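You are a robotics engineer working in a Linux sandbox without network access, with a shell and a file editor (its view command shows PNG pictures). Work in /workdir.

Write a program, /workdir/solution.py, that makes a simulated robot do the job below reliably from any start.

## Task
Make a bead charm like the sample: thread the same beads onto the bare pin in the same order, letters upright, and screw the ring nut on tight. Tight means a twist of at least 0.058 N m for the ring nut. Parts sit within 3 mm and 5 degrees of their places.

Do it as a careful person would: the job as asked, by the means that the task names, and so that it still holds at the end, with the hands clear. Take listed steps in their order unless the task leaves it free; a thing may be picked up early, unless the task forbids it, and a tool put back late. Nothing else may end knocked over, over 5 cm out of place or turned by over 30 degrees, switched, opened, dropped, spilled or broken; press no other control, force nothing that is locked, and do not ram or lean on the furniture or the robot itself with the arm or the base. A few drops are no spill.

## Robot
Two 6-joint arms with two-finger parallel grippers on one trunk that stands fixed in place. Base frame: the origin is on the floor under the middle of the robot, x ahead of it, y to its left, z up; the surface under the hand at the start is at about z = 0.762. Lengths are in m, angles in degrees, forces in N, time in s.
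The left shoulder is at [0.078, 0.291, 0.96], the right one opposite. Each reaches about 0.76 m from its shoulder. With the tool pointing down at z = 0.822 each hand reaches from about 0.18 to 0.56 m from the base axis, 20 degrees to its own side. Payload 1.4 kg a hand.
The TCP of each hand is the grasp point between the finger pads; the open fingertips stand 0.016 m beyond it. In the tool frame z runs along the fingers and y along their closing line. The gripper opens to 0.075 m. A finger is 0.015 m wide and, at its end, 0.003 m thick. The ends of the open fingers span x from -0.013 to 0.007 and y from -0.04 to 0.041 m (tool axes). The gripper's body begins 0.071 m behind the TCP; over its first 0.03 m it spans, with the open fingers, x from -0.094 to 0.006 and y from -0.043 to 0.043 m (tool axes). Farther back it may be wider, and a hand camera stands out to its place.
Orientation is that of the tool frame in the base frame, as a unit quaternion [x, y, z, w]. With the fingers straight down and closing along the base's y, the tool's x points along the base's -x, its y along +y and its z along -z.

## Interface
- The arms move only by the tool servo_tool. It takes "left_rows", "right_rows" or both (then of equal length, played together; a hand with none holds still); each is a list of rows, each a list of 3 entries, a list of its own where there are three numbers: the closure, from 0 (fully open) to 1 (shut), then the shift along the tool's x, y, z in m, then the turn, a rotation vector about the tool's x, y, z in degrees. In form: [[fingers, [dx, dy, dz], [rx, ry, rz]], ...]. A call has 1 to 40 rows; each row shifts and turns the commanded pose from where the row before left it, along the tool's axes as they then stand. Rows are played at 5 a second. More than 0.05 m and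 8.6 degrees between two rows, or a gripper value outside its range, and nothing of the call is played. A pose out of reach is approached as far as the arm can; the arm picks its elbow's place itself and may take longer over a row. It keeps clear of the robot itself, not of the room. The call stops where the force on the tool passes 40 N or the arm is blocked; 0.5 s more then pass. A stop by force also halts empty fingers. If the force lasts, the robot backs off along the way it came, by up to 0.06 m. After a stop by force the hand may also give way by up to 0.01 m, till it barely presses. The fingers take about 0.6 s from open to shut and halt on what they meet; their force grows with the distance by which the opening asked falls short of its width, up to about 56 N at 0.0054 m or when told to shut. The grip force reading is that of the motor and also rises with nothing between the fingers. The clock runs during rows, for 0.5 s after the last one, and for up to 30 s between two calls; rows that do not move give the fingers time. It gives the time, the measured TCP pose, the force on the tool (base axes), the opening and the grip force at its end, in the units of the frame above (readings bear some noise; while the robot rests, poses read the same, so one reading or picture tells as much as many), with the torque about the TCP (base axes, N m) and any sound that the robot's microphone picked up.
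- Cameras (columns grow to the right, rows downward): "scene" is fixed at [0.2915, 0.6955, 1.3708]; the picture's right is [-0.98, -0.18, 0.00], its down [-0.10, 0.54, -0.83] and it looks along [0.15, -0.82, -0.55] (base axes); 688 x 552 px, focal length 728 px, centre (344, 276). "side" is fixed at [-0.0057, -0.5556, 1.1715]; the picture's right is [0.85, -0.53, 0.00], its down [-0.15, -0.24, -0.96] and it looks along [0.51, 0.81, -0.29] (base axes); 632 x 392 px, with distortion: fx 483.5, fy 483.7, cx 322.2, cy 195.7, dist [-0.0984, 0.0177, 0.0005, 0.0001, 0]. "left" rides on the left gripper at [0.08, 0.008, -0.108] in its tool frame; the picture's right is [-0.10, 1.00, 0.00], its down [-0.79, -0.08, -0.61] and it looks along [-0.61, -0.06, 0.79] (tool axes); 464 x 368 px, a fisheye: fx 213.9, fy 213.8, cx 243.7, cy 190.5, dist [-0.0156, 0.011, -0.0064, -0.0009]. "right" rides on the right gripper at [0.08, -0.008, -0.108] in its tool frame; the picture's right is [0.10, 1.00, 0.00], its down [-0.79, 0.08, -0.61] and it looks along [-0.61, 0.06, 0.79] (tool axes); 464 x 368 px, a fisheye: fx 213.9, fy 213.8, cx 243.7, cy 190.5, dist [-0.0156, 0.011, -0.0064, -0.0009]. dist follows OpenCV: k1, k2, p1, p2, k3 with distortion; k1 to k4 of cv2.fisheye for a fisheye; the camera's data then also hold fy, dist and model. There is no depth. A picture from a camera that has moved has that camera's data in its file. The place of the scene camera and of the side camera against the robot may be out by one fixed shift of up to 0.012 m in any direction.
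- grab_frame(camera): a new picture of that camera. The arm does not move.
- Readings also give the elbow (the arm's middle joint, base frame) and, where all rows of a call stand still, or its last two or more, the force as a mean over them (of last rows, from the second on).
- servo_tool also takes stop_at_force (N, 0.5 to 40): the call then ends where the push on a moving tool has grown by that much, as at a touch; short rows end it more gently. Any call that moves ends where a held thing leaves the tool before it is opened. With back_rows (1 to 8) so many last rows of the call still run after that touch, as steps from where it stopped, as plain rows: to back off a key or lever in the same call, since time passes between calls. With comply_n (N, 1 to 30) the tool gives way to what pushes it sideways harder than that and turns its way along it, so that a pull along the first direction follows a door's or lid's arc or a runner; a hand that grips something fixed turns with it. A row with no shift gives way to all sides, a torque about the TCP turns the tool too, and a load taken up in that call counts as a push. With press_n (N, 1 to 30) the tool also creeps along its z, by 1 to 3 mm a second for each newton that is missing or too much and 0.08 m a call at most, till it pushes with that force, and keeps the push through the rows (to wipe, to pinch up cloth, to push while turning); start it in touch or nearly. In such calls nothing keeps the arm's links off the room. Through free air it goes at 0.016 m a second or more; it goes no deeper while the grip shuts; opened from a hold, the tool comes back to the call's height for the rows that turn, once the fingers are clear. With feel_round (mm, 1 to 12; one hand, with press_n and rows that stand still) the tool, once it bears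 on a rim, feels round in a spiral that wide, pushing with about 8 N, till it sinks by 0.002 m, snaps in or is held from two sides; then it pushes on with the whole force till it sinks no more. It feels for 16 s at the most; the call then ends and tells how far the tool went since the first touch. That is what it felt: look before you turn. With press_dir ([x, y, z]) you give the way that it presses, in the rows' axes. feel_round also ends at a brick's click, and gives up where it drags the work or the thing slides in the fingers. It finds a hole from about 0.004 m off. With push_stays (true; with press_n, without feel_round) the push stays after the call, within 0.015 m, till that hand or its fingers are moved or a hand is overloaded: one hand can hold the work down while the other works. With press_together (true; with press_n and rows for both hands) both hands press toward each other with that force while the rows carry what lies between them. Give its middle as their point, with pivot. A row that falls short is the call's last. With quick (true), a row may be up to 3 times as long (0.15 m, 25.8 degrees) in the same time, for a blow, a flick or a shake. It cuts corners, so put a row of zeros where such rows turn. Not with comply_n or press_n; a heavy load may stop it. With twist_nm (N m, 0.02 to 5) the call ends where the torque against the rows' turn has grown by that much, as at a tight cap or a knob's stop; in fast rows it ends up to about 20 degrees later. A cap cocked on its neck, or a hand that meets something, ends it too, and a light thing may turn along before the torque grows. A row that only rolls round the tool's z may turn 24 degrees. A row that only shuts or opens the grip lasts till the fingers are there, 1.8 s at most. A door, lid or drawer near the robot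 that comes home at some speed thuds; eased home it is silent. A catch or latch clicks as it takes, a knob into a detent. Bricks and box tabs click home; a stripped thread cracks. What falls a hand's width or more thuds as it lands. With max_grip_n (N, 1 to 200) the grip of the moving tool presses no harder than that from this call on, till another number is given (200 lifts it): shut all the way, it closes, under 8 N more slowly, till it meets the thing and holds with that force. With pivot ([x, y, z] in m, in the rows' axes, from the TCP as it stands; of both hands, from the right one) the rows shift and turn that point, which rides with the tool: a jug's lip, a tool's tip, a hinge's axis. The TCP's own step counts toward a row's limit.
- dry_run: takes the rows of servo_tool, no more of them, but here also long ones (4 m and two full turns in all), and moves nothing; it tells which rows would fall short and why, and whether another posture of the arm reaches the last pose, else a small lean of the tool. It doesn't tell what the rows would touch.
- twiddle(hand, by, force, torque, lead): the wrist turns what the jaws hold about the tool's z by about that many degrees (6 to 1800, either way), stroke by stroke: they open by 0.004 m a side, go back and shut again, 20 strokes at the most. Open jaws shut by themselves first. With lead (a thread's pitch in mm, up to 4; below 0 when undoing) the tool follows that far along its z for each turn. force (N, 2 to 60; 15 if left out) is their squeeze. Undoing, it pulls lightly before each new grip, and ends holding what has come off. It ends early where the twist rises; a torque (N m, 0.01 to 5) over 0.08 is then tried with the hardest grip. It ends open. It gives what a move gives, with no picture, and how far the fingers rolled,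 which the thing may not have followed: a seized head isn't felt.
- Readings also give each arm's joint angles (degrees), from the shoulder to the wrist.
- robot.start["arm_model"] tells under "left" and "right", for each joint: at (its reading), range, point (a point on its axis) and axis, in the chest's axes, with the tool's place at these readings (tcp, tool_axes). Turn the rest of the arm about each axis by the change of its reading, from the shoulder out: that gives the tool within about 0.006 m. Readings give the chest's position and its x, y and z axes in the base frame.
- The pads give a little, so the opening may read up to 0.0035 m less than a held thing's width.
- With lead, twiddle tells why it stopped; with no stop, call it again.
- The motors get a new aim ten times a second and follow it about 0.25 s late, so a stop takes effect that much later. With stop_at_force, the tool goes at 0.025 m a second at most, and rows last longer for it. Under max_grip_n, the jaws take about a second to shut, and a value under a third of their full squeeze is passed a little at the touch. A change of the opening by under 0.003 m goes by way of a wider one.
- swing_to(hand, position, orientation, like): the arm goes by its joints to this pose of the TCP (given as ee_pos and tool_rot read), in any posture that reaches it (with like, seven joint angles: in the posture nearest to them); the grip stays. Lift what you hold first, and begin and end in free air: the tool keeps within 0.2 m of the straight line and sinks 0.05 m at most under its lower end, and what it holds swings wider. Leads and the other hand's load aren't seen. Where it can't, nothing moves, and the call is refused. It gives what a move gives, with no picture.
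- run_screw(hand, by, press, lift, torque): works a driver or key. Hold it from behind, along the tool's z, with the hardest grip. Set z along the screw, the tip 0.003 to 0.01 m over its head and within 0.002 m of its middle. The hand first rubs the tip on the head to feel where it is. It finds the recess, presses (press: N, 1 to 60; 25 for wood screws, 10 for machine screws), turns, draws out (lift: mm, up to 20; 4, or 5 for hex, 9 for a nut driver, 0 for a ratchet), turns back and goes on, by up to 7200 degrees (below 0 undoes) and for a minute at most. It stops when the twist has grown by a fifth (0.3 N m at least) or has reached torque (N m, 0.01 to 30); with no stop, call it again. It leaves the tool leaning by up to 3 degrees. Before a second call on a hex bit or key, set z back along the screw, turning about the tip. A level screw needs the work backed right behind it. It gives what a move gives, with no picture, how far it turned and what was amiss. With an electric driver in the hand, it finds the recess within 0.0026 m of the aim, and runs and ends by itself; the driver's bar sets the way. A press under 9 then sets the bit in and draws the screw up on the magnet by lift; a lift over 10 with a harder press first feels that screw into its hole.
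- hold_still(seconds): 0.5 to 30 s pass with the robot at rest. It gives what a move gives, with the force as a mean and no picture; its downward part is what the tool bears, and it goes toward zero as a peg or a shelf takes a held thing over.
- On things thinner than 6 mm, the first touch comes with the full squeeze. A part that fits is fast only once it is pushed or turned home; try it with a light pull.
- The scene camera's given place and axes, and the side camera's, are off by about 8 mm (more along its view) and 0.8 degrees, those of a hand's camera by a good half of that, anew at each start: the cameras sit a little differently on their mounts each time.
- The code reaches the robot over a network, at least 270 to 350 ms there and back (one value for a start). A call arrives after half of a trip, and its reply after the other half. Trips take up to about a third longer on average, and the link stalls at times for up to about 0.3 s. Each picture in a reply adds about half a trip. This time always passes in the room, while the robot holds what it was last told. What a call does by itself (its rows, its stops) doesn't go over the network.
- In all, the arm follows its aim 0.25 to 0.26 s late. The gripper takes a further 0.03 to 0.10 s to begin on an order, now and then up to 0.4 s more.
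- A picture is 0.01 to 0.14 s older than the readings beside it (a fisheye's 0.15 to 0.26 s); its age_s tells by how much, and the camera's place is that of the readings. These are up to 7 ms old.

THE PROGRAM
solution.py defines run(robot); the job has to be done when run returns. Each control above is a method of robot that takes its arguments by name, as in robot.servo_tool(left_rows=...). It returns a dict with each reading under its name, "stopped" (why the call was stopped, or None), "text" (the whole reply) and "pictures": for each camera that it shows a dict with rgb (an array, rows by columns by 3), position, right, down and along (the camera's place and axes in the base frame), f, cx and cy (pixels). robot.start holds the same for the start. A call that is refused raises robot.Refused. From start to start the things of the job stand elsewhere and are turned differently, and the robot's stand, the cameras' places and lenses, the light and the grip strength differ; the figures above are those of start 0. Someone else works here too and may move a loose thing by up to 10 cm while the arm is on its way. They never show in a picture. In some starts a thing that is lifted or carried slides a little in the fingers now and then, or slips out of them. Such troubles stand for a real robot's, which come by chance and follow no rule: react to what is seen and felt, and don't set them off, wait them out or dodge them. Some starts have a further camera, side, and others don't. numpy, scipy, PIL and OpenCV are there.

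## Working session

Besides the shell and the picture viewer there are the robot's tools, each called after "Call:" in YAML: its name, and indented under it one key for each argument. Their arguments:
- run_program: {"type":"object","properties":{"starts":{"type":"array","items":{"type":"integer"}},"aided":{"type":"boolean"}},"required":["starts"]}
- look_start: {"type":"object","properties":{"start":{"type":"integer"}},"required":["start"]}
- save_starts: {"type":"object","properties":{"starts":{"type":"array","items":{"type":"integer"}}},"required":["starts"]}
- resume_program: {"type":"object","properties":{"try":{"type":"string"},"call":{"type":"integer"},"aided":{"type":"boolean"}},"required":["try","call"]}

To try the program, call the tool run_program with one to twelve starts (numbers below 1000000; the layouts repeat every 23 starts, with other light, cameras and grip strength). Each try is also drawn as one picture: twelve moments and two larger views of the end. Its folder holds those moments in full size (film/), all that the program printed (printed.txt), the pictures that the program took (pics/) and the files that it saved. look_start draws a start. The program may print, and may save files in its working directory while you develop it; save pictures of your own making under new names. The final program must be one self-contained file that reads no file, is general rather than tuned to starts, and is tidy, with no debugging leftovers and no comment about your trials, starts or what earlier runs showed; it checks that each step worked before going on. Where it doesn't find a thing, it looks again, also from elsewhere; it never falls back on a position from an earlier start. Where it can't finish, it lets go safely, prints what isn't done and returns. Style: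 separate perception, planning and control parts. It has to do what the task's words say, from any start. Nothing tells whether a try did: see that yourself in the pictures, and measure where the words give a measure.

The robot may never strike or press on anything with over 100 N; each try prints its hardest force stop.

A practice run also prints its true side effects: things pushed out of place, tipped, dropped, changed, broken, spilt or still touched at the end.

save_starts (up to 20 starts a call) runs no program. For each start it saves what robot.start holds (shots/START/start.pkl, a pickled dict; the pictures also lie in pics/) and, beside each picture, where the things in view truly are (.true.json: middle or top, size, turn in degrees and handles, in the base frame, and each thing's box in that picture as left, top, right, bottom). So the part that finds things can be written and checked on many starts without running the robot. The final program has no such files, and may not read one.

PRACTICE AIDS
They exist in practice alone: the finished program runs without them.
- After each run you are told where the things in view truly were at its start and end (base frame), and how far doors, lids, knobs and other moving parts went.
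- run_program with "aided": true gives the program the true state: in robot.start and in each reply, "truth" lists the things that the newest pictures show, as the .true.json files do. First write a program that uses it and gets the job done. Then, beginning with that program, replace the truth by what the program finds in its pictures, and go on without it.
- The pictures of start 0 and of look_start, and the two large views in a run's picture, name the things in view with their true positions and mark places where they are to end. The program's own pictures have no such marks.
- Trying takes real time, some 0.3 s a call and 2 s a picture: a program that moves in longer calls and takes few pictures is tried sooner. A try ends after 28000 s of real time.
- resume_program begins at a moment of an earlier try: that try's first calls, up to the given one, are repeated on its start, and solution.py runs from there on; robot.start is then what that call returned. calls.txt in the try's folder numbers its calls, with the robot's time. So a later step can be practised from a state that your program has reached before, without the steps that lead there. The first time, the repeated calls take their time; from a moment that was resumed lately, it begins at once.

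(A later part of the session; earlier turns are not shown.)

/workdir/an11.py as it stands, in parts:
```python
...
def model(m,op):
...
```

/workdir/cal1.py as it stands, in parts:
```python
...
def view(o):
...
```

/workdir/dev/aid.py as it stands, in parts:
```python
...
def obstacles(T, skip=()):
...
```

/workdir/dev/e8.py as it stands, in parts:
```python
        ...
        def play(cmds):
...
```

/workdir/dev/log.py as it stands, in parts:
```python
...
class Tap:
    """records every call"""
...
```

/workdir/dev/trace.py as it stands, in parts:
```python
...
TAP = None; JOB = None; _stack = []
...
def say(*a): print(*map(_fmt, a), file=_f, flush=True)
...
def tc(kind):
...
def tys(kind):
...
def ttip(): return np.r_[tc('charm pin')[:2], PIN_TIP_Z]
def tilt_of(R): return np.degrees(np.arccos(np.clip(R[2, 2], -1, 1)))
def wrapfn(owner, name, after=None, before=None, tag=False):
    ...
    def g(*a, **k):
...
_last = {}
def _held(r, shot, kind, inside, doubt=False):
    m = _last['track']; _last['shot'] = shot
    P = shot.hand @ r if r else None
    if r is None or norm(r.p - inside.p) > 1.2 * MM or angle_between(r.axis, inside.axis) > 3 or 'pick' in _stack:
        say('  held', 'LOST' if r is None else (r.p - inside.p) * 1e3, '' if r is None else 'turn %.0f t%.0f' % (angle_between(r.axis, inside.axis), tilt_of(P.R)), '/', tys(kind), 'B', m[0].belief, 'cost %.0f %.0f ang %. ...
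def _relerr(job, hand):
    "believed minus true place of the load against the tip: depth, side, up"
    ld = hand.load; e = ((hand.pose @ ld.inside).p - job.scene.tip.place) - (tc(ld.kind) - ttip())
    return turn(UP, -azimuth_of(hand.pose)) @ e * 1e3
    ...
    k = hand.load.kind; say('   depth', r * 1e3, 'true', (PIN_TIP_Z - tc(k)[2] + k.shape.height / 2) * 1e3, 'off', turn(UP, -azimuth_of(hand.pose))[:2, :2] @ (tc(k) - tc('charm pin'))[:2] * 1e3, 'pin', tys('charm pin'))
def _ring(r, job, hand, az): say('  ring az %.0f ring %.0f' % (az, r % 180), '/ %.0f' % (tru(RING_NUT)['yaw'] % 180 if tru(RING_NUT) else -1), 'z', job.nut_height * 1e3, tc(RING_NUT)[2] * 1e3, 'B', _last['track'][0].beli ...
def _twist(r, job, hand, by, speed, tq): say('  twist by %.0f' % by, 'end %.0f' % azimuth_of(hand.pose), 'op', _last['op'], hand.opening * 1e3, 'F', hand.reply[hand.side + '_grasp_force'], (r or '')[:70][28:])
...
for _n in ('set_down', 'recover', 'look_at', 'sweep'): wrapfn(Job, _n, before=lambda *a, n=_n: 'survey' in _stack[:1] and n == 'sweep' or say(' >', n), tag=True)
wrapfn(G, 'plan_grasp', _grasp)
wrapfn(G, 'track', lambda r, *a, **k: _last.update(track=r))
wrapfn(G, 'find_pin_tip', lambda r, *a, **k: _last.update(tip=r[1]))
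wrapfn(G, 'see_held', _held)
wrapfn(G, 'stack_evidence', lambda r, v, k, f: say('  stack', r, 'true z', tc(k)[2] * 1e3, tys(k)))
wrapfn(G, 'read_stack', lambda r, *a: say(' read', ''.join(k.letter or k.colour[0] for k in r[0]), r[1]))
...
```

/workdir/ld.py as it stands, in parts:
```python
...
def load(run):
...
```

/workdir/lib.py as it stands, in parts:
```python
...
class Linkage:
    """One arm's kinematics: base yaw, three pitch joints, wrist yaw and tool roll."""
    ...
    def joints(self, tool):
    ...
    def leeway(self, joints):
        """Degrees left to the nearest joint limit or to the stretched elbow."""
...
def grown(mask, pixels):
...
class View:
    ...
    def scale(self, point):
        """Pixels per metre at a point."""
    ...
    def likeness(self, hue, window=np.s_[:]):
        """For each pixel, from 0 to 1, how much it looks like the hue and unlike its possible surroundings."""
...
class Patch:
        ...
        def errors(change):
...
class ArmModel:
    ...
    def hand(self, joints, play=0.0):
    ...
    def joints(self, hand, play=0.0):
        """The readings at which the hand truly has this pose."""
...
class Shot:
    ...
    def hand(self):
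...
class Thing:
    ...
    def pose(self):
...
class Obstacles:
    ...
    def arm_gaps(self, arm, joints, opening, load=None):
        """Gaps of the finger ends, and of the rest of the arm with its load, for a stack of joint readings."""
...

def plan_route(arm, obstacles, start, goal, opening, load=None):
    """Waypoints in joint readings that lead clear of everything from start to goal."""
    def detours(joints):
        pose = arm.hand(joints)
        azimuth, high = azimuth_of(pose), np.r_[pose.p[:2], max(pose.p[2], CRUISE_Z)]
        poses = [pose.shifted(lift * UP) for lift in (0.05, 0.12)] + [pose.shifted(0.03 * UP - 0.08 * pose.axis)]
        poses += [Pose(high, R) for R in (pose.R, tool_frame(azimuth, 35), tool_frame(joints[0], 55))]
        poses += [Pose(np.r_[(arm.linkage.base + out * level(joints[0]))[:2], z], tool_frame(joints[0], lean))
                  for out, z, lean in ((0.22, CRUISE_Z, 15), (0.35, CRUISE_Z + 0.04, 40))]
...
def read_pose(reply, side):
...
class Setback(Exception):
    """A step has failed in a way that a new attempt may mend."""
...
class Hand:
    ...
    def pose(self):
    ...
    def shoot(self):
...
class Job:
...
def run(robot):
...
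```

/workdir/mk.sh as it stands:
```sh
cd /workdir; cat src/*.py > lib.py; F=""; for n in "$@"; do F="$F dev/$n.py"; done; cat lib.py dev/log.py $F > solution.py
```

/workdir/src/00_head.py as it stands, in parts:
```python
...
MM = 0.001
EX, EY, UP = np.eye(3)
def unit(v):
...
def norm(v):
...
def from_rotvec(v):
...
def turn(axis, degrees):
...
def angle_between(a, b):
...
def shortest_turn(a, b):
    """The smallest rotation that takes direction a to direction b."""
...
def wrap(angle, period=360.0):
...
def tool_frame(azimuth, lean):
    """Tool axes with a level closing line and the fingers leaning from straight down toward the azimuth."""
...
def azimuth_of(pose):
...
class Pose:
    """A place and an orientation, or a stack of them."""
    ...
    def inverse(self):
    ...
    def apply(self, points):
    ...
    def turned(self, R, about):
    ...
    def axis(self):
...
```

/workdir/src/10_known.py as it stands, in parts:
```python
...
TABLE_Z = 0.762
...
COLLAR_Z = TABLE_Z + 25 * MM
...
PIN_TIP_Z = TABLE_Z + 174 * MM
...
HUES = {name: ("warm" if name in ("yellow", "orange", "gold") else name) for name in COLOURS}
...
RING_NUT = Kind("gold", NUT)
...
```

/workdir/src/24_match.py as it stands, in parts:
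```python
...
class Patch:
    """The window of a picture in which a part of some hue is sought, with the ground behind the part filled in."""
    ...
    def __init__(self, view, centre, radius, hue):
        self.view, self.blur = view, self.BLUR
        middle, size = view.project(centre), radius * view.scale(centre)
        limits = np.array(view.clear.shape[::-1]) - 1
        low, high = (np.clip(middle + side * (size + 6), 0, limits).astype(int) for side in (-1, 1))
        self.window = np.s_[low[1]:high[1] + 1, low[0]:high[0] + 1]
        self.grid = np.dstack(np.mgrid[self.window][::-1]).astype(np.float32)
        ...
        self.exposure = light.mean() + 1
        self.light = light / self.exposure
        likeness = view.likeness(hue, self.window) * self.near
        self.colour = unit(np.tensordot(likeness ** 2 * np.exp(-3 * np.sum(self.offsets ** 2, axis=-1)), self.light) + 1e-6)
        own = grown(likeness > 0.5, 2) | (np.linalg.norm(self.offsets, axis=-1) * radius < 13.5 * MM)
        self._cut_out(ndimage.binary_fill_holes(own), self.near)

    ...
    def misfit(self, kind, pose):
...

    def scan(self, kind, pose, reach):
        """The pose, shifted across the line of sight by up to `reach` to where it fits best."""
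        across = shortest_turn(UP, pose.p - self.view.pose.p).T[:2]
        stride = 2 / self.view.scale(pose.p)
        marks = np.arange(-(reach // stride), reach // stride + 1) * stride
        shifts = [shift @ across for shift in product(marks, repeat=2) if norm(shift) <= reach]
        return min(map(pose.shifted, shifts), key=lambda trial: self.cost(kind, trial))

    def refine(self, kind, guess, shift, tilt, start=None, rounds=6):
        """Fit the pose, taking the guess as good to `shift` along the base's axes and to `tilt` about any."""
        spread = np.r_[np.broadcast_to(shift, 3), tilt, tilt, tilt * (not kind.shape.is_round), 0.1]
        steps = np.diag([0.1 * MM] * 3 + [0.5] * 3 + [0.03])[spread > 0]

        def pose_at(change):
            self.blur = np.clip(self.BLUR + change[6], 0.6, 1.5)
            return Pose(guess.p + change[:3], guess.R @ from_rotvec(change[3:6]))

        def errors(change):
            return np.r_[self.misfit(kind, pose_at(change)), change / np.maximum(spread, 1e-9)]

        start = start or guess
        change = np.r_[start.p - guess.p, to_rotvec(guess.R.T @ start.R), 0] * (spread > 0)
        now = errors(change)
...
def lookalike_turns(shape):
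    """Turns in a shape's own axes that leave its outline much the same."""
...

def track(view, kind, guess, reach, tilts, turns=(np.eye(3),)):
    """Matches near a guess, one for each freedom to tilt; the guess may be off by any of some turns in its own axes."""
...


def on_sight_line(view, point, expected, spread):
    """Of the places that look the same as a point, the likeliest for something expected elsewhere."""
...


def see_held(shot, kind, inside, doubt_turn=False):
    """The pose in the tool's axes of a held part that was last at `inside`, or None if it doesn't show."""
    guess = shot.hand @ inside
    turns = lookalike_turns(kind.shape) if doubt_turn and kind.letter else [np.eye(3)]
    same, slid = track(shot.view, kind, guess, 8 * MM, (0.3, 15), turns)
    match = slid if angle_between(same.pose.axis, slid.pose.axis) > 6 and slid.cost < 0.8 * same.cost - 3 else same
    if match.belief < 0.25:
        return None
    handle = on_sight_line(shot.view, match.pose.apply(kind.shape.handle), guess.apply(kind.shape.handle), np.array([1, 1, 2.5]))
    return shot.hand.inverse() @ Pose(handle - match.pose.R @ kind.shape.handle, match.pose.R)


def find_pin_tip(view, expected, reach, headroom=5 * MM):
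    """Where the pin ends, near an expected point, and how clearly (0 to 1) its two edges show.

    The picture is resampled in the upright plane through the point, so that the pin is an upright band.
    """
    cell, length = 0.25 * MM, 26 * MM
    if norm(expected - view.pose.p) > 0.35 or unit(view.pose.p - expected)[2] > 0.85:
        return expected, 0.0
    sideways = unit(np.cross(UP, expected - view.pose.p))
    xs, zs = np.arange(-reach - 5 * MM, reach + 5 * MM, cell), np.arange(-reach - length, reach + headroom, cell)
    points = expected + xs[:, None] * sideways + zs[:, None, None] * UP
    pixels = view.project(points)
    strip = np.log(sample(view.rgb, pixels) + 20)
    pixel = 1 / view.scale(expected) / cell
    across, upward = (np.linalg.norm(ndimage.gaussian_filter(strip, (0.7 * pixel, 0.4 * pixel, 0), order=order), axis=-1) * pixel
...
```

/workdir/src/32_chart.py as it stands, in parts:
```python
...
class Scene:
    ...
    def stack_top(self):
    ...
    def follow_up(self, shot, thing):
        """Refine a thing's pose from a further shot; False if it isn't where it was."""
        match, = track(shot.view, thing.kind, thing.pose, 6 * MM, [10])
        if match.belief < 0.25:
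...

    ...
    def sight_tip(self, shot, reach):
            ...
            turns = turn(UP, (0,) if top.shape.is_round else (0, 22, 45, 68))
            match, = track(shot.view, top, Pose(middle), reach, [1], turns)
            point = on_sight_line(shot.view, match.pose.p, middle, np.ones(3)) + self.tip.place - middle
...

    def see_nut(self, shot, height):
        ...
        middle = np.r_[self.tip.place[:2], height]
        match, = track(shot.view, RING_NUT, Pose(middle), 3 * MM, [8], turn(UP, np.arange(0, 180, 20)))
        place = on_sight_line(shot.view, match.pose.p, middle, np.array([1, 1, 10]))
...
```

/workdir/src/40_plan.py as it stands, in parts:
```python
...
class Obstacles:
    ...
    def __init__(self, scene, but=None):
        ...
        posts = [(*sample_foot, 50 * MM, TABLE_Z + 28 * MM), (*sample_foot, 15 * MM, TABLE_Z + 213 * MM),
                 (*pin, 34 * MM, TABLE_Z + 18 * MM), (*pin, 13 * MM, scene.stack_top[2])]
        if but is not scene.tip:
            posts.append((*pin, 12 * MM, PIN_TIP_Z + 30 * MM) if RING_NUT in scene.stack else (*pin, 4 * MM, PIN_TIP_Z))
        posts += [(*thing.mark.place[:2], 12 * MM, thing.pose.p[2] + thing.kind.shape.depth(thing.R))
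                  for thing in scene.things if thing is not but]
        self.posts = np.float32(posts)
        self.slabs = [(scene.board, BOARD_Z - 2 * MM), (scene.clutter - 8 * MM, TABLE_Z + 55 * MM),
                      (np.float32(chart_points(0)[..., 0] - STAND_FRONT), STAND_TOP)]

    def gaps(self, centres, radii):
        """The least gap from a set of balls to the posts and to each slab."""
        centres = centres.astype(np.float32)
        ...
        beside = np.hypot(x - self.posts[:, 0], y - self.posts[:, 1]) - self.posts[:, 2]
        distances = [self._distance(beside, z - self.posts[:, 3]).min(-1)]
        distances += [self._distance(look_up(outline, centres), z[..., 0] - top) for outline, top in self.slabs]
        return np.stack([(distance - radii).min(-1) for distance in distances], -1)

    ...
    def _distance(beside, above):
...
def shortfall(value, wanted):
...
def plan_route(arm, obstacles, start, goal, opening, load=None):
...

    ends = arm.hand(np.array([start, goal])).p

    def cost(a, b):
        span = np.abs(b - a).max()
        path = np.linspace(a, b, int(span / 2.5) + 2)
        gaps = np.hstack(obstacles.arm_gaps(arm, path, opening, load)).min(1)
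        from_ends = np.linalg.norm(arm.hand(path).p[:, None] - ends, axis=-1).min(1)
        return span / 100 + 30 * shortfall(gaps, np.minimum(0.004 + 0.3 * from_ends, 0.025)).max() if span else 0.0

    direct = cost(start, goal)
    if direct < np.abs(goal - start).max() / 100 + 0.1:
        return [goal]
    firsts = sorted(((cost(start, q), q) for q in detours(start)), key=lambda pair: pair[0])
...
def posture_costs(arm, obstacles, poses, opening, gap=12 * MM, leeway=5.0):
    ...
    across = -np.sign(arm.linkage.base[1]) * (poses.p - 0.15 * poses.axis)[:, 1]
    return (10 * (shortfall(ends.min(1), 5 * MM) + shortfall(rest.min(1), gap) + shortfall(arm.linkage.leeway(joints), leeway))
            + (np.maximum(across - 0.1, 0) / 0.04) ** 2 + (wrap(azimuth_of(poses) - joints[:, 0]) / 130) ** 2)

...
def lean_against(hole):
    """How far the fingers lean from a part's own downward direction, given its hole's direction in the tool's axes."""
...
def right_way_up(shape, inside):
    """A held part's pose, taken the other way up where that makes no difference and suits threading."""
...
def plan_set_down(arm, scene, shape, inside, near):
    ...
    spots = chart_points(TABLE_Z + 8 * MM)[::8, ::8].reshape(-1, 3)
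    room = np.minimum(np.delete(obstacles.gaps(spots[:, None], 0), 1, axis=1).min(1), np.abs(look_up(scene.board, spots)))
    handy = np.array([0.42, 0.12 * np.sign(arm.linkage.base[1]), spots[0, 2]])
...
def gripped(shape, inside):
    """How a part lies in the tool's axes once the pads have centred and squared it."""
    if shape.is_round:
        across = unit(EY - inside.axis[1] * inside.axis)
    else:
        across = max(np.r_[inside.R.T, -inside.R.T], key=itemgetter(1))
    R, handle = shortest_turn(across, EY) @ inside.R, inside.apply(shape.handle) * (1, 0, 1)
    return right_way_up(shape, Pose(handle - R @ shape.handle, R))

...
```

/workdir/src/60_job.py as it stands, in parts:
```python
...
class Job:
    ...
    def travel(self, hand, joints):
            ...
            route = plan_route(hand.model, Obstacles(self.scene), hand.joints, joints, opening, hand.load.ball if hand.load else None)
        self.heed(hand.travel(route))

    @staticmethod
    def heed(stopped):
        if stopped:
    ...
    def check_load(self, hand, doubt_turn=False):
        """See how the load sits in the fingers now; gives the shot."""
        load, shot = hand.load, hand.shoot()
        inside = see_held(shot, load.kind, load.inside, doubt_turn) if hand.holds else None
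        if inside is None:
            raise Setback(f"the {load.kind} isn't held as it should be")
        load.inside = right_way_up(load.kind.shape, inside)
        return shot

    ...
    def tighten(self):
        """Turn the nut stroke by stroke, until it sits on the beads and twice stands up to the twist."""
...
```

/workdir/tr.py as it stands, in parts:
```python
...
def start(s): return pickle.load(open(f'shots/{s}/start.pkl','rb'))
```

View /workdir/v/a.png

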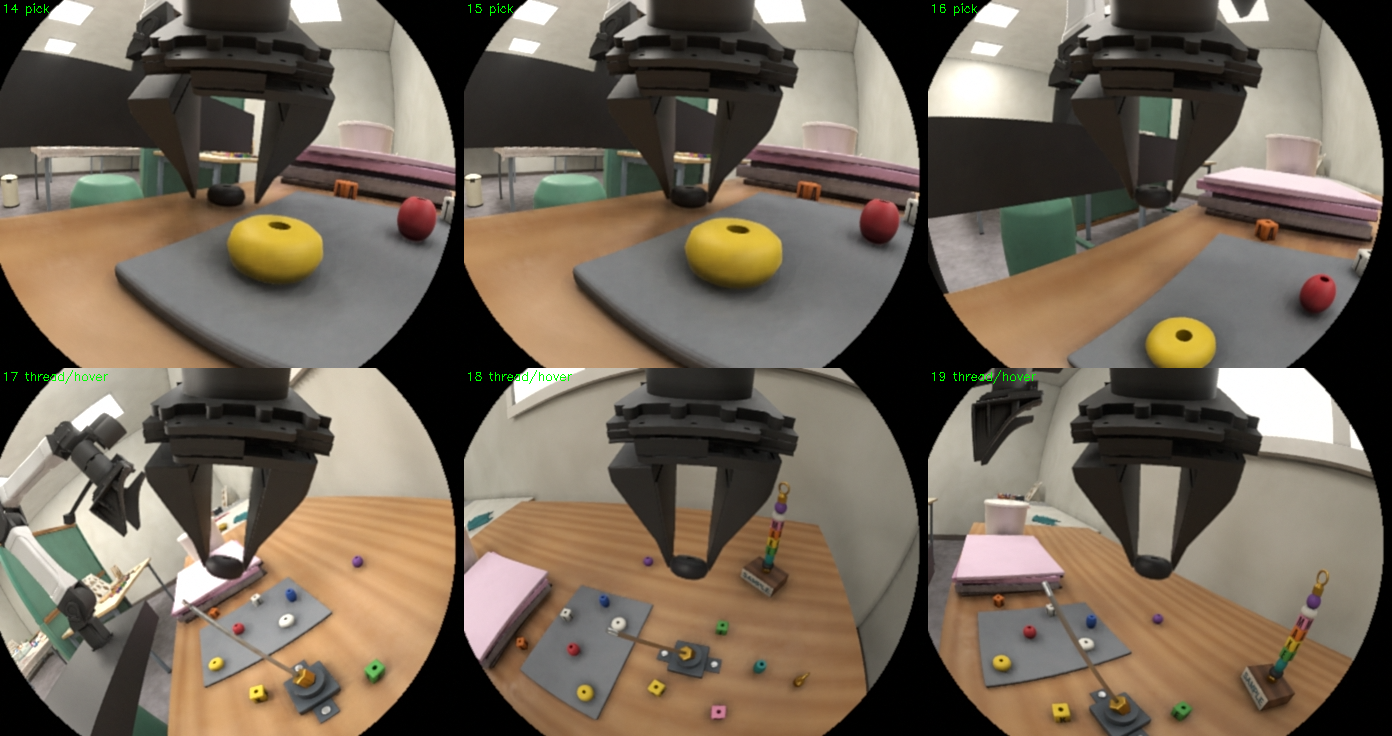

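```bash
cd /workdir && cat > rp.py <<'EOF'
"""replay a logged run through the present code"""
import os,sys,pickle,numpy as np,cv2
from ld import load
class End(BaseException): pass
class Replay:
    class Refused(Exception): pass
    def __init__(s,run,pics=10**9):
        s.L=load(run); s.start=s.L[0][2]; s.i=0; s.pics=pics
    def _next(s,name):
        if s.i+1>=len(s.L): raise End()
        if s.L[s.i+1][0]!=name:
            if name=='servo_tool': return next(r for n,_,r,_ in s.L[s.i::-1] if n!='grab_frame')
            while s.i+1<len(s.L) and s.L[s.i+1][0]!=name: s.i+=1
            print('out of step',s.i); return s._next(name)
        s.i+=1; return s.L[s.i][2]
    def servo_tool(s,**k): return s._next('servo_tool')
    def hold_still(s,**k): return s._next('hold_still')
    def grab_frame(s,**k):
        if s.pics<=0: raise End()
        s.pics-=1; return s._next('grab_frame')
def replay(run,pics=10**9,hook=None):
    R=Replay('/workdir/runs/'+run,pics); sys.path.insert(0,'/workdir'); os.makedirs('/tmp/rp',exist_ok=True); os.chdir('/tmp/rp')
    import solution as S
    S.Tap.save=lambda s:None; init=S.Job.__init__
    def new(j,r): init(j,r); S.JOB=j
    S.Job.__init__=new
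    if hook: hook(S)
    try: S.run(R)
    except End: pass
    os.chdir('/workdir'); return S
EOF
cat > t3.py <<'EOF'
from rp import *
def hook(S):
    def aft(r,g,shots,*a):
        j=S.JOB
        if j.order: print(S.TAP.tag[-15:],len(shots[0].sightings),'tip',(j.scene.tip.place-S.ttip())*1e3,'play',shots[0].play.round(2),'off',j.arms[1].errors[:6].round(1))
    S.wrapfn(S.Gauge,'adjust',aft)
S=replay('017_start4',20,hook)
j=S.JOB
for th in j.scene.things: print(th.kind,((th.pose.p-S.tc(th.kind))*1e3).round(1),round(th.belief,2))
EOF
python t3.py
```

```text
pick/approach 2 tip [  4.3112 -18.6062   0.0304] play [-0.08  0.01  0.01 -0.02  0.16 -0.04] off [-2.  -0.8  0.9  2.5 -1.2  3.7]
pick/approach 4 tip [  3.9568 -19.2936   0.0232] play [-0.1   0.01  0.02  0.03  0.2  -0.03] off [-2.2 -0.9  1.2  2.2 -1.3  3.7]
pick/approach 4 tip [  4.3455 -20.5965   0.0235] play [-0.1   0.01  0.02  0.02  0.19 -0.01] off [-2.3 -1.1  1.3  2.2 -1.2  3.7]
pick 2 tip [ 24.1266 -31.5028   0.018 ] play [ 0.08 -0.06 -0.03 -0.02 -0.14 -0.05] off [-2.1 -1.2  1.1  2.  -1.2  3.7]
pick 2 tip [ 24.1275 -31.4951   0.0181] play [ 0.08 -0.06 -0.03 -0.01 -0.14 -0.05] off [-2.1 -1.2  1.1  2.  -1.2  3.7]
pick 2 tip [ 24.1695 -31.4696   0.0189] play [ 0.09 -0.06 -0.04 -0.02 -0.15 -0.03] off [-2.1 -1.1  1.   2.  -1.2  3.7]
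pick 2 tip [ 24.2887 -31.2317   0.0157] play [ 0.12 -0.07 -0.05 -0.03 -0.12 -0.09] off [-2.  -1.   0.6  1.9 -1.1  3.8]
pick 2 tip [ 24.2895 -31.2238   0.0158] play [ 0.12 -0.07 -0.05 -0.03 -0.12 -0.09] off [-2.  -1.   0.6  1.9 -1.1  3.8]
pick 3 tip [ 24.2221 -31.2064   0.0142] play [ 0.12 -0.09 -0.05  0.   -0.15 -0.05] off [-2.  -1.1  0.7  1.8 -1.1  3.8]
thread/hover 10 tip [ 24.8927 -29.2991   0.0501] play [-0.07  0.02  0.03  0.02  0.24 -0.02] off [-2.  -0.5  0.4  2.2 -1.2  3.7]
thread/hover 10 tip [ 24.878  -29.3599   0.0478] play [-0.07  0.02  0.03  0.02  0.24 -0.02] off [-2.  -0.5  0.5  2.2 -1.2  3.7]
thread/hover 10 tip [ 24.9097 -29.2824   0.049 ] play [-0.07  0.02  0.03  0.02  0.24 -0.02] off [-2.  -0.5  0.4  2.2 -1.2  3.7]
thread/hover 13 tip [ 24.8393 -29.2381   0.0605] play [-0.04 -0.03  0.    0.09  0.16  0.04] off [-1.9 -0.3  0.3  2.4 -1.1  3.8]
thread/hover 13 tip [ 24.8494 -29.2369   0.0595] play [-0.04 -0.03  0.    0.09  0.16  0.04] off [-1.9 -0.3  0.3  2.4 -1.1  3.8]
thread/hover 13 tip [ 24.8453 -29.2334   0.0595] play [-0.04 -0.03  0.    0.09  0.16  0.04] off [-1.9 -0.3  0.2  2.4 -1.1  3.8]
thread/hover 10 tip [ 24.9469 -29.1404   0.069 ] play [-0.02 -0.    0.    0.02  0.07  0.01] off [-1.9 -0.3  0.3  2.4 -1.1  3.7]
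thread/hover 10 tip [ 24.9443 -29.147    0.0684] play [-0.02 -0.    0.    0.02  0.07  0.01] off [-1.9 -0.3  0.3  2.4 -1.1  3.7]
thread/hover 10 tip [ 24.9456 -29.1435   0.0686] play [-0.02 -0.    0.    0.02  0.07  0.01] off [-1.9 -0.3  0.3  2.4 -1.1  3.7]
teal barrel bead [-11.6  -5.8  -0.6] 0.94
white disc bead [-6.  -7.3 -0. ] 0.94
blue barrel bead [-5.  -8.4 -2. ] 0.94
purple round bead [ -6.6 -11.5  -3.8] 0.93
yellow disc bead [-5.4 -4.   0.1] 0.9
red round bead [-4.6 -5.7 -0.2] 0.9
white letter bead [-4.3 -7.5 -0.1] 0.89
yellow letter bead [-7.9 -3.5 -0.6] 0.87
green letter bead [-10.5  -7.5  -0.4] 0.85
pink letter bead [-10.   -3.3   0.9] 0.85
orange letter bead [-1.6 -5.9  0.8] 0.83
ring nut [-12.8  -5.1  -1.6] 0.68
pink letter bead [258.1 188.6  -1.7] 0.59
pink letter bead [ 16.  226.4   5.7] 0.31
```

```bash
cd /workdir && cat > t3.py <<'EOF'
from rp import *
def hook(S):
    def aft(r,g,shots,*a):
        j=S.JOB; sc=j.scene
        if sc.tip: print(S.TAP.tag[-8:],len(shots),'tip',(sc.tip.place[:2]*1e3).round(1),(sc.collar.mark.place[:2]*1e3).round(1),S.ttip()[:2],sum(sc.tip.slots[0] in e[0] for e in g.equations.values()))
    S.wrapfn(S.Gauge,'adjust',aft)
S=replay('017_start4',14,hook)
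EOF
python t3.py
```

```text
survey 12 tip [403.4  50.3] [400.3  50. ] [0.41  0.055] 6
survey 12 tip [403.5  50.2] [400.4  50. ] [0.41  0.055] 6
survey 12 tip [403.3  50.3] [400.2  50.1] [0.41  0.055] 6
survey 12 tip [403.4  50.2] [400.3  50. ] [0.41  0.055] 6
survey 12 tip [403.6  50. ] [400.5  49.7] [0.41  0.055] 6
survey 12 tip [403.8  49.9] [400.6  49.6] [0.41  0.055] 6
survey 12 tip [403.4  49.9] [400.8  50.3] [0.41  0.055] 6
survey 12 tip [403.6  49.8] [401.   50.2] [0.41  0.055] 6
survey 12 tip [403.4  49.8] [400.8  50.3] [0.41  0.055] 6
survey 12 tip [403.6  49.8] [401.   50.2] [0.41  0.055] 6
survey 12 tip [403.4  49.8] [400.8  50.3] [0.41  0.055] 6
survey 12 tip [403.6  49.8] [401.   50.2] [0.41  0.055] 6
approach 1 tip [403.3  47.4] [399.8  48.1] [0.399 0.066] 6
approach 1 tip [403.   46.7] [399.2  47.7] [0.399 0.066] 6
approach 1 tip [403.3  45.4] [399.9  46.3] [0.399 0.066] 6
pick 1 tip [403.1  46.5] [399.8  47.2] [0.379 0.078] 6
pick 1 tip [403.1  46.5] [399.8  47.2] [0.379 0.078] 6
pick 1 tip [403.2  46.5] [399.8  47.3] [0.379 0.078] 6
```

```bash
cd /workdir && cat > t4.py <<'EOF'
from ld import *
L=load('runs/017_start4'); st=L[0][2]
link=Linkage(np.array(st['chest position'])+(0.06,-0.3,0))
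for i,(n,kw,r,tag) in enumerate(L[:48]):
    if i<25: continue
    t=[t for t in r.get('truth',[]) or [] if t['name']=='charm pin']
    if n=='servo_tool':
        s='right' if 'right_rows' in kw else 'left'; P=read_pose(r,s); print(i,tag,s,len(kw[s+'_rows']),P.p*1e3,link.joints(P).round(),r[s+'_contact_force'],r['stopped'])
    else: print(i,'pic',[(x['centre'],x['tilt']) for x in t])
EOF
python t4.py; ls runs/017_start4/film | head -20
```

```text
25 pic []
26 survey/sweep right 11 [ 438.4 -281.2 1031.1] [ -5.  16.  76.  75. -32. -66.] [-2.2, 1.0, -0.5] None
27 pic []
28 pick/approach right 19 [338.1 223.2 869.4] [ 58.  51.  64.  29. -25. -55.] [8.3, -17.9, 10.6] None
29 pic [([0.399, 0.066, 0.855], 12)]
30 pick right 9 [324.8 233.1 869.5] [ 60.  50.  66.  27. -24. -55.] [17.9, -11.7, 15.9] None
31 pick right 3 [320.4 235.6 868.3] [ 61.  50.  66.  26. -23. -55.] [15.9, -10.8, 14.1] None
32 pick right 3 [312.5 238.2 866.3] [ 62.  50.  66.  26. -23. -55.] [13.4, -10.8, 14.0] None
33 pick right 3 [195.9 270.8 838.7] [ 69.  54.  68.  22. -38. -50.] [-0.5, 0.8, 1.2] None
34 pick right 2 [233.4 253.5 805.8] [ 65.  58.  68.  22. -39. -49.] [-3.1, -2.7, 0.5] None
35 pick right 1 [233.7 257.1 809.9] [ 65.  57.  67.  22. -39. -49.] [-1.6, -3.8, -1.4] None
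36 pick right 1 [236.1 262.  816.3] [ 65.  57.  66.  22. -39. -49.] [2.8, 5.8, -0.8] None
37 pick right 1 [233.6 261.3 814.9] [ 65.  57.  67.  22. -39. -49.] [0.5, -0.5, 0.2] None
38 pic [([0.379, 0.078, 0.856], 29)]
39 pick right 5 [236.5 263.6 800.8] [ 66.  59.  67.  20. -36. -50.] [0.0, -1.8, 2.1] None
40 pick right 1 [236.6 259.6 792.6] [ 66.  59.  68.  19. -36. -50.] [-3.9, -7.0, 2.0] None
41 pick right 1 [239.5 259.  795.1] [ 65.  59.  68.  20. -36. -50.] [-2.6, -4.4, -0.9] None
42 pick right 1 [236.5 259.8 793. ] [ 66.  59.  68.  20. -36. -50.] [-1.1, -4.7, 1.4] None
43 pick right 1 [238.  259.  792.7] [ 66.  59.  68.  20. -36. -50.] [-2.9, -5.4, 1.6] None
44 pic [([0.379, 0.078, 0.856], 29)]
45 pick right 6 [238.6 260.5 793.7] [ 66.  59.  67.  20. -36. -50.] [-1.4, -1.3, 2.2] None
46 pic [([0.379, 0.078, 0.856], 29)]
47 pick right 5 [238.8 257.7 836.6] [ 65.  55.  63.  28. -36. -50.] [-0.2, 0.3, -3.2] None
00_0s.png
01_24s.png
02_76s.png
03_98s.png
04_131s.png
05_155s.png
06_201s.png
07_238s.png
08_299s.png
09_374s.png
10_442s.png
11_527s.png
```

```bash
cd /workdir && cat > t3.py <<'EOF'
from rp import *
def hook(S):
    def aft(r,arm,ob,start,goal,op,load=None):
        print(len(r),start.round(),[q.round() for q in r])
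        for a,b in zip([start]+r,r):
            path=np.linspace(a,b,16); e,rest=ob.arm_gaps(arm,path,op,load); h=arm.hand(path)
            for q,x,y,p,c in zip(path,e,rest,h.p,(h@arm.mount).p): print((p*1e3).round(),(c*1e3).round(),(x*1e3).round(),(y*1e3).round())
    S.wrapfn(S.G,'plan_route',aft)
S=replay('017_start4',12,hook)
EOF
python t3.py | tail -18
```

```text
1 [ -5.  16.  76.  75. -32. -66.] [array([ 65.,  54.,  66.,  27., -35., -51.])]
[ 424. -285. 1026.] [ 368. -400. 1068.] [255. 467. 189. 274.] [247. 478. 206. 270. 261.]
[ 439. -255. 1015.] [ 390. -373. 1056.] [220. 436. 178. 278.] [210. 449. 195. 275. 250.]
[ 450. -223. 1003.] [ 409. -344. 1043.] [182. 404. 168. 280.] [174. 418. 184. 281. 239.]
[ 459. -188.  992.] [ 426. -313. 1030.] [145. 371. 165. 280.] [139. 385. 178. 285. 227.]
[ 463. -152.  979.] [ 438. -279. 1017.] [111. 336. 172. 278.] [108. 351. 176. 282. 215.]
[ 464. -114.  967.] [ 448. -243. 1002.] [ 86. 301. 189. 272.] [ 82. 317. 163. 276. 203.]
[461. -76. 954.] [ 453. -205.  988.] [ 78. 265. 212. 264.] [ 71. 283. 154. 267. 190.]
[454. -37. 940.] [ 454. -167.  973.] [ 66. 229. 239. 251.] [ 69. 248. 154. 255. 177.]
[442.   2. 927.] [ 451. -128.  958.] [ 28. 191. 223. 236.] [ 30. 211. 163. 239. 164.]
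[426.  41. 913.] [444. -89. 942.] [ 12. 155. 203. 216.] [ 11. 175. 180. 220. 150.]
[406.  78. 899.] [433. -51. 926.] [ 35. 125. 176. 193.] [  7. 144. 184. 197. 136.]
[381. 114. 884.] [417. -13. 910.] [ 66. 102. 148. 166.] [  6. 119. 155. 170. 122.]
[352. 148. 869.] [397.  23. 893.] [ 78.  88. 116. 135.] [  0. 103. 124. 139. 107.]
[320. 179. 855.] [373.  58. 877.] [ 54.  73.  79. 102.] [  6.  89.  89. 104.  91.]
[284. 207. 840.] [346.  90. 860.] [46. 58. 40. 65.] [43. 74. 50. 66. 74.]
[245. 232. 824.] [315. 119. 843.] [44. 44. -1. 25.] [49. 56. 11. 25. 57.]
```

View /workdir/runs/017_start4/film/02_76s.png

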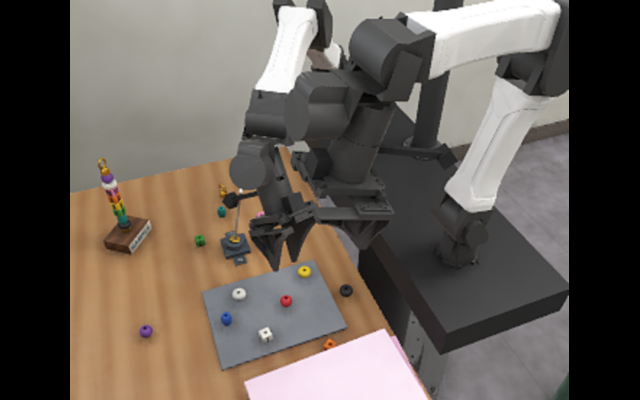

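```bash
cd /workdir && cat > ed.py <<'EOF'
def sub(path, a, b, n=1):
    path='/workdir/src/'+path if '/' not in path else path
    s=open(path).read(); assert s.count(a)>=1, (path,a); open(path,'w').write(s.replace(a,b) if n==0 else s.replace(a,b,n))
def between(path, a, b, new):
    path='/workdir/src/'+path if '/' not in path else path
    s=open(path).read(); i=s.index(a); j=s.index(b,i) if b else len(s); open(path,'w').write(s[:i]+new+s[j:])
EOF
python - <<'EOF'
from ed import *
p='40_plan.py'
between(p,'    ends = arm.hand(np.array([start, goal])).p','    direct = cost(start, goal)','''    ends = arm.hand(np.array([start, goal])).p
    gaps_at_ends = np.hstack(obstacles.arm_gaps(arm, np.array([start, goal]), opening, load))

    def cost(a, b):
        span = np.abs(b - a).max()
        path = np.linspace(a, b, int(span / 2) + 2)
        gaps = np.hstack(obstacles.arm_gaps(arm, path, opening, load))
        from_ends = np.linalg.norm(arm.hand(path).p[:, None] - ends, axis=-1)
        wanted = np.minimum((0.8 * gaps_at_ends - MM + 0.2 * from_ends[..., None]).min(1), 45 * MM)
        return span / 100 + np.sum(np.maximum(wanted - gaps, 0).max(0) ** 2) / (7 * MM) ** 2

''')
sub(p,'''        self.posts = np.float32(posts)
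''','''        self.posts = np.float32(posts)
        self.is_tall = self.posts[:, 3] > TABLE_Z + 60 * MM
''')
sub(p,'"""The least gap from a set of balls to the posts and to each slab."""','"""The least gap from a set of balls to the tall posts, to the low ones and to each slab."""')
sub(p,'''        distances = [self._distance(beside, z - self.posts[:, 3]).min(-1)]
''','''        to_posts = self._distance(beside, z - self.posts[:, 3])
        distances = [to_posts[..., self.is_tall].min(-1), to_posts[..., ~self.is_tall].min(-1)]
''')
sub(p,'''    return (10 * (shortfall(ends.min(1), 5 * MM) + shortfall(rest.min(1), gap) + shortfall(arm.linkage.leeway(joints), leeway))
            + (np.maximum(across - 0.1, 0) / 0.04) ** 2 + (wrap(azimuth_of(poses) - joints[:, 0]) / 130) ** 2)''',
'''    risks = (shortfall(ends[:, 1:], 5 * MM).sum(1) + shortfall(rest[:, 1:], gap).sum(1)
             + 3 * shortfall(np.minimum(ends[:, 0] + 10 * MM, rest[:, 0]), 30 * MM) + shortfall(arm.linkage.leeway(joints), leeway))
    return 10 * risks + (np.maximum(across - 0.1, 0) / 0.04) ** 2 + (wrap(azimuth_of(poses) - joints[:, 0]) / 130) ** 2''')
sub(p,'np.delete(obstacles.gaps(spots[:, None], 0), 1, axis=1)','np.delete(obstacles.gaps(spots[:, None], 0), 2, axis=1)')
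sub(p,'''        if but is not scene.tip:
            posts.append((*pin, 12 * MM, PIN_TIP_Z + 30 * MM) if RING_NUT in scene.stack else (*pin, 4 * MM, PIN_TIP_Z))
''','''        if but is not scene.tip:
            posts += [(*pin, 13 * MM, scene.stack_top[2]), (*pin, 4 * MM, PIN_TIP_Z)]
''')
sub(p,'''(*pin, 13 * MM, scene.stack_top[2])]
        if but''','''(*pin, 13 * MM, COLLAR_Z)]
        if but''')
sub(p,'''    if shape.is_round:
        across = unit(EY - inside.axis[1] * inside.axis)
    else:
        across = max(np.r_[inside.R.T, -inside.R.T], key=itemgetter(1))
    R, handle = shortest_turn(across, EY) @ inside.R, inside.apply(shape.handle) * (1, 0, 1)
''','''    if shape.is_round:
        R = tool_frame(0, lean_against(inside.axis)).T
    else:
        R = shortest_turn(max(np.r_[inside.R.T, -inside.R.T], key=itemgetter(1)), EY) @ inside.R
    handle = inside.apply(shape.handle) * (1, 0, 1)
''')
p='24_match.py'
sub(p,'''        likeness = view.likeness(hue, self.window) * self.near
''','''        likeness = view.likeness(hue, self.window) * self.near * view.clear[self.window]
''')
sub(p,'''        own = grown(likeness > 0.5, 2) | (np.linalg.norm(self.offsets, axis=-1) * radius < 13.5 * MM)
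''','''        like = likeness > 0.5
        if hue in ("black", "white"):
            like &= ~ndimage.binary_propagation(like & grown(~self.near, 1), mask=like)
        own = grown(like, 2) | (np.linalg.norm(self.offsets, axis=-1) * radius < 13.5 * MM)
''')
between(p,'    def scan(self','        start = start or guess','''    def scan(self, kind, pose, reach):
        """The pose that fits best within a reach, or within a pair of them along the picture's right and down."""
        camera = self.view.pose.R
        across = (shortest_turn(camera[:, 2], pose.p - self.view.pose.p) @ camera).T[:2]
        stride = 2 / self.view.scale(pose.p)
        marks = np.arange(-(np.max(reach) // stride), np.max(reach) // stride + 1) * stride
        shifts = [shift @ across for shift in product(marks, repeat=2) if norm(np.divide(shift, reach)) <= 1]
        return min(map(pose.shifted, shifts), key=lambda trial: self.cost(kind, trial))

    def refine(self, kind, guess, shift, tilt, start=None, rounds=6):
        """Fit the pose, taking the guess as good to `shift` along and to `tilt` about its own axes."""
        spread = np.r_[shift * np.ones(3), tilt * np.array([1, 1, not kind.shape.is_round]), 0.1]
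        steps = np.diag([0.1 * MM] * 3 + [0.5] * 3 + [0.03])[spread > 0]

        def pose_at(change):
            self.blur = np.clip(self.BLUR + change[6], 0.6, 1.5)
            return guess @ Pose(change[:3], from_rotvec(change[3:6]))

        def errors(change):
            return np.r_[self.misfit(kind, pose_at(change)), change / np.maximum(spread, 1e-9)]

''')
sub(p,'change = np.r_[start.p - guess.p, to','change = np.r_[guess.inverse().apply(start.p), to')
between(p,'def track(','def on_sight_line','''def track(view, kind, guess, reach, tilt, turns=(np.eye(3),)):
    """The best match near a guess, which may be off by any of some turns in its own axes."""
    patch = Patch(view, guess.p, kind.shape.radius + reach + MM, HUES[kind.colour])
    found = patch.scan(kind, guess, reach)
    drafts = sorted((patch.refine(kind, Pose(found.p, found.R @ R), 3 * MM, tilt, rounds=3) for R in turns), key=by_cost)
    patch.tighten(drafts[0])
    return min((patch.refine(kind, draft.pose, 2 * MM, tilt) for draft in drafts[:3]), key=by_cost)


''')
between(p,'def see_held(','def find_pin_tip','''def see_held(shot, kind, inside, doubt_turn=False):
    """The pose in the tool's axes of a held part that was last at `inside`; between the pads it can only slide and swivel."""
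    shape, last, reach = kind.shape, shot.hand @ inside, 8 * MM
    patch = Patch(shot.view, last.p, shape.radius + reach, HUES[kind.colour])

    def fit(pose, swivel, rounds=6):
        is_closing = np.abs(shot.hand.R[:, 1] @ pose.R) > 0.7
        return patch.refine(kind, pose, np.where(is_closing, 0.7, 2) * MM, np.where(is_closing, swivel, 0), rounds=rounds)

    found = patch.scan(kind, last, (MM, reach))
    swivels = [found.turned(turn(shot.hand.R[:, 1], angle), found.apply(shape.handle)) for angle in (0, -30, 30)]
    draft = min((fit(pose, 15, 3) for pose in swivels), key=by_cost)
    patch.tighten(draft)
    kept, swivelled = fit(Pose(draft.pose.p, last.R), 0), fit(draft.pose, 15)
    has_swivelled = angle_between(last.axis, swivelled.pose.axis) > 6 and swivelled.cost < 0.75 * kept.cost - 3
    match = swivelled if has_swivelled else kept
    if doubt_turn and kind.letter:
        other = min((fit(Pose(match.pose.p, match.pose.R @ R), 0) for R in lookalike_turns(shape)), key=by_cost)
        match = other if other.cost < 0.8 * match.cost - 3 else match
    if match.belief < 0.4:
        return inside
    handle = on_sight_line(shot.view, match.pose.apply(shape.handle), last.apply(shape.handle), np.array([1, 1, 2.5]))
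    return shot.hand.inverse() @ Pose(handle - match.pose.R @ shape.handle, match.pose.R)


''')
p='32_chart.py'
sub(p,'match, = track(shot.view, thing.kind, thing.pose, 6 * MM, [10])','match = track(shot.view, thing.kind, thing.pose, 6 * MM, 10)')
sub(p,'match, = track(shot.view, top, Pose(middle), reach, [1], turns)','match = track(shot.view, top, Pose(middle), reach, 1 if top.shape.is_round else 8, turns)')
sub(p,'match, = track(shot.view, RING_NUT, Pose(middle), 3 * MM, [8],','match = track(shot.view, RING_NUT, Pose(middle), 3 * MM, 6,')
p='60_job.py'
sub(p,'''        load, shot = hand.load, hand.shoot()
        inside = see_held(shot, load.kind, load.inside, doubt_turn) if hand.holds else None
        if inside is None:
            raise Setback(f"the {load.kind} isn't held as it should be")
        load.inside = right_way_up(load.kind.shape, inside)
''','''        if not hand.holds:
            raise Setback(f"the {hand.load.kind} isn't held as it should be")
        load, shot = hand.load, hand.shoot()
        load.inside = right_way_up(load.kind.shape, see_held(shot, load.kind, load.inside, doubt_turn))
''')
sub(p,'''        self.heed(hand.travel(route))
''','''        self.heed(hand.travel(route))
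        if norm(hand.pose.p - hand.model.hand(joints).p) > 30 * MM:
            raise Setback("the arm was held back")
''')
p='/workdir/dev/trace.py'
between(p,'def _held(','def _relerr','''def _held(r, shot, kind, inside, doubt=False):
    m = _fits[3:5]; P = shot.hand @ r
    if r is inside or norm(r.p - inside.p) > 1.2 * MM or angle_between(r.axis, inside.axis) > 3 or doubt:
        say('  held', 'UNSEEN' if r is inside else (r.p - inside.p) * 1e3, 'turn %.0f t%.0f' % (angle_between(r.axis, inside.axis), tilt_of(P.R)), '/', tys(kind), 'B', m[0].belief, 'cost', np.array([f.cost for f in _fits[3:]]).round(), 'ang %.0f' % angle_between(m[0].pose.axis, m[1].pose.axis), 'op', shot.view.opening * 1e3)
_fits = []
wrapfn(Patch, 'refine', lambda r, *a, **k: _fits.append(r))
''')
sub(p,"wrapfn(G, 'see_held', _held)","wrapfn(G, 'see_held', _held, lambda *a, **k: _fits.clear())")
sub(p,"_last['track'][0].belief","_last['track'].belief",0)
sub(p,"wrapfn(G, 'plan_grasp', _grasp)","""wrapfn(G, 'plan_grasp', _grasp)
def _route(r, arm, ob, start, goal, op, load=None):
    path = np.vstack([np.linspace(a, b, 30) for a, b in zip([start] + r, r)]); g = np.minimum(*[x[:, 0] for x in ob.arm_gaps(arm, path, op, load)])
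    if g.min() < min(0.025, 0.8 * g[0], 0.8 * g[-1]): say('  ROUTE', len(r), np.array([g[0], g.min(), g[-1]]) * 1e3)
wrapfn(G, 'plan_route', _route)""")
EOF
sh mk.sh trace && python t3.py | tail -50 | awk 'NR%3==0'
```

```text
[338. 204. 864.] [378.  79. 896.] [157.  66.  79. 114. 135.] [ 13.  82.  95. 118. 132.  99.]
[340. 205. 898.] [357.  75. 927.] [154.  96. 113. 131. 148.] [ 28. 114. 129. 136. 146. 133.]
[341. 206. 933.] [334.  74. 956.] [150. 130. 149. 152. 162.] [ 52. 147. 164. 158. 163. 168.]
[340. 206. 969.] [310.  76. 983.] [150. 167. 186. 179. 182.] [ 84. 181. 200. 172. 166. 197.]
[ 338.  205. 1007.] [ 285.   81. 1009.] [159. 206. 225. 211. 208.] [118. 211. 226. 184. 172. 224.]
[ 337.  203. 1032.] [ 270.   87. 1027.] [168. 232. 253. 234. 228.] [142. 232. 243. 196. 180. 241.]
[ 403.   79. 1036.] [ 314.  -21. 1050.] [ 89. 232. 258. 279. 279.] [101. 245. 274. 234. 222. 264.]
[ 425.  -49. 1038.] [ 320. -126. 1070.] [113. 237. 304. 278. 299.] [128. 250. 320. 257. 243. 276.]
[ 405. -166. 1038.] [ 292. -218. 1088.] [200. 226. 379. 216. 285.] [200. 244. 393. 232. 245. 277.]
[ 353. -259. 1036.] [ 240. -286. 1103.] [282. 250. 452. 202. 247.] [258. 267. 462. 221. 242. 276.]
[ 280. -320. 1032.] [ 174. -324. 1114.] [369. 294. 504. 198. 200.] [336. 307. 512. 218. 215. 273.]
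[ 280. -320. 1032.] [ 174. -324. 1114.] [369. 294. 504. 198. 200.] [336. 307. 512. 218. 215. 273.]
[ 280. -320. 1032.] [ 174. -324. 1114.] [369. 294. 504. 198. 200.] [336. 307. 512. 218. 215. 273.]
[ 280. -320. 1032.] [ 174. -324. 1114.] [369. 294. 504. 198. 200.] [336. 307. 512. 218. 215. 273.]
[ 280. -320. 1032.] [ 174. -324. 1114.] [369. 294. 504. 198. 200.] [336. 307. 512. 218. 215. 273.]
[ 280. -320. 1032.] [ 174. -324. 1114.] [369. 294. 504. 198. 200.] [336. 307. 512. 218. 215. 273.]
```

Call:
run_program:
  starts: [4]
  aided: true

```text
start 4: the program ran to its end; ended at 124 s after 52 calls; force stops 0; side effects: none; picture: runs/018_start4/film.png
truly, at the start (base frame, m): black disc bead middle [0.244, 0.241, 0.768], turned -154.0 degrees; teal barrel bead middle [0.414, -0.049, 0.773], turned -107.0 degrees; green letter bead middle [0.474, 0.017, 0.771], turned 0.0 degrees; yellow letter bead middle [0.351, 0.083, 0.771], turned -16.0 degrees; orange letter bead middle [0.317, 0.342, 0.771], turned -51.0 degrees; pink letter bead middle [0.337, -0.004, 0.771], turned -170.0 degrees; white disc bead middle [0.434, 0.182, 0.774], turned -144.0 degrees; purple round bead middle [0.603, 0.199, 0.771], turned -102.0 degrees; ring nut middle [0.396, -0.114, 0.779], turned 124.0 degrees; red round bead middle [0.358, 0.23, 0.777], turned -91.0 degrees; yellow disc bead middle [0.303, 0.175, 0.774], turned -90.0 degrees; bead board middle [0.385, 0.23, 0.765], turned -90.0 degrees; white letter bead middle [0.413, 0.285, 0.777], turned -82.0 degrees; blue barrel bead middle [0.468, 0.23, 0.779], turned -99.0 degrees; charm pin middle [0.41, 0.055, 0.855], turned -90.0 degrees; sample charm middle [0.61, -0.051, 0.866], turned -127.0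 degrees
truly, at the end (base frame, m): black disc bead middle [0.23, 0.338, 0.768], turned -118.0 degrees; teal barrel bead middle [0.414, -0.049, 0.773], turned -107.0 degrees; green letter bead middle [0.474, 0.017, 0.771], turned 0.0 degrees; yellow letter bead middle [0.351, 0.083, 0.771], turned -16.0 degrees; orange letter bead middle [0.317, 0.342, 0.771], turned -51.0 degrees; pink letter bead middle [0.337, -0.004, 0.771], turned -170.0 degrees; white disc bead middle [0.434, 0.182, 0.774], turned -144.0 degrees; purple round bead middle [0.603, 0.199, 0.771], turned -102.0 degrees; ring nut middle [0.396, -0.114, 0.779], turned 124.0 degrees; red round bead middle [0.358, 0.23, 0.777], turned -91.0 degrees; white letter bead middle [0.413, 0.285, 0.777], turned -82.0 degrees; yellow disc bead middle [0.303, 0.175, 0.774], turned -90.0 degrees; bead board middle [0.385, 0.23, 0.765], turned -90.0 degrees; folder middle [0.345, 0.529, 0.81], turned -88.0 degrees; folder middle [0.345, 0.533, 0.8], turned -93.0 degrees; blue barrel bead middle [0.468, 0.23, 0.779], turned -99.0 degrees
Stopped: the black disc bead couldn't be put on the pin. Not done: put on the black disc bead; put on the teal barrel bead; put on the green letter bead; put on the yellow letter bead; put on the orange letter bead; put on the pink letter bead; put on the white disc bead; put on the purple round bead; put on the ring nut; tighten the nut.
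```

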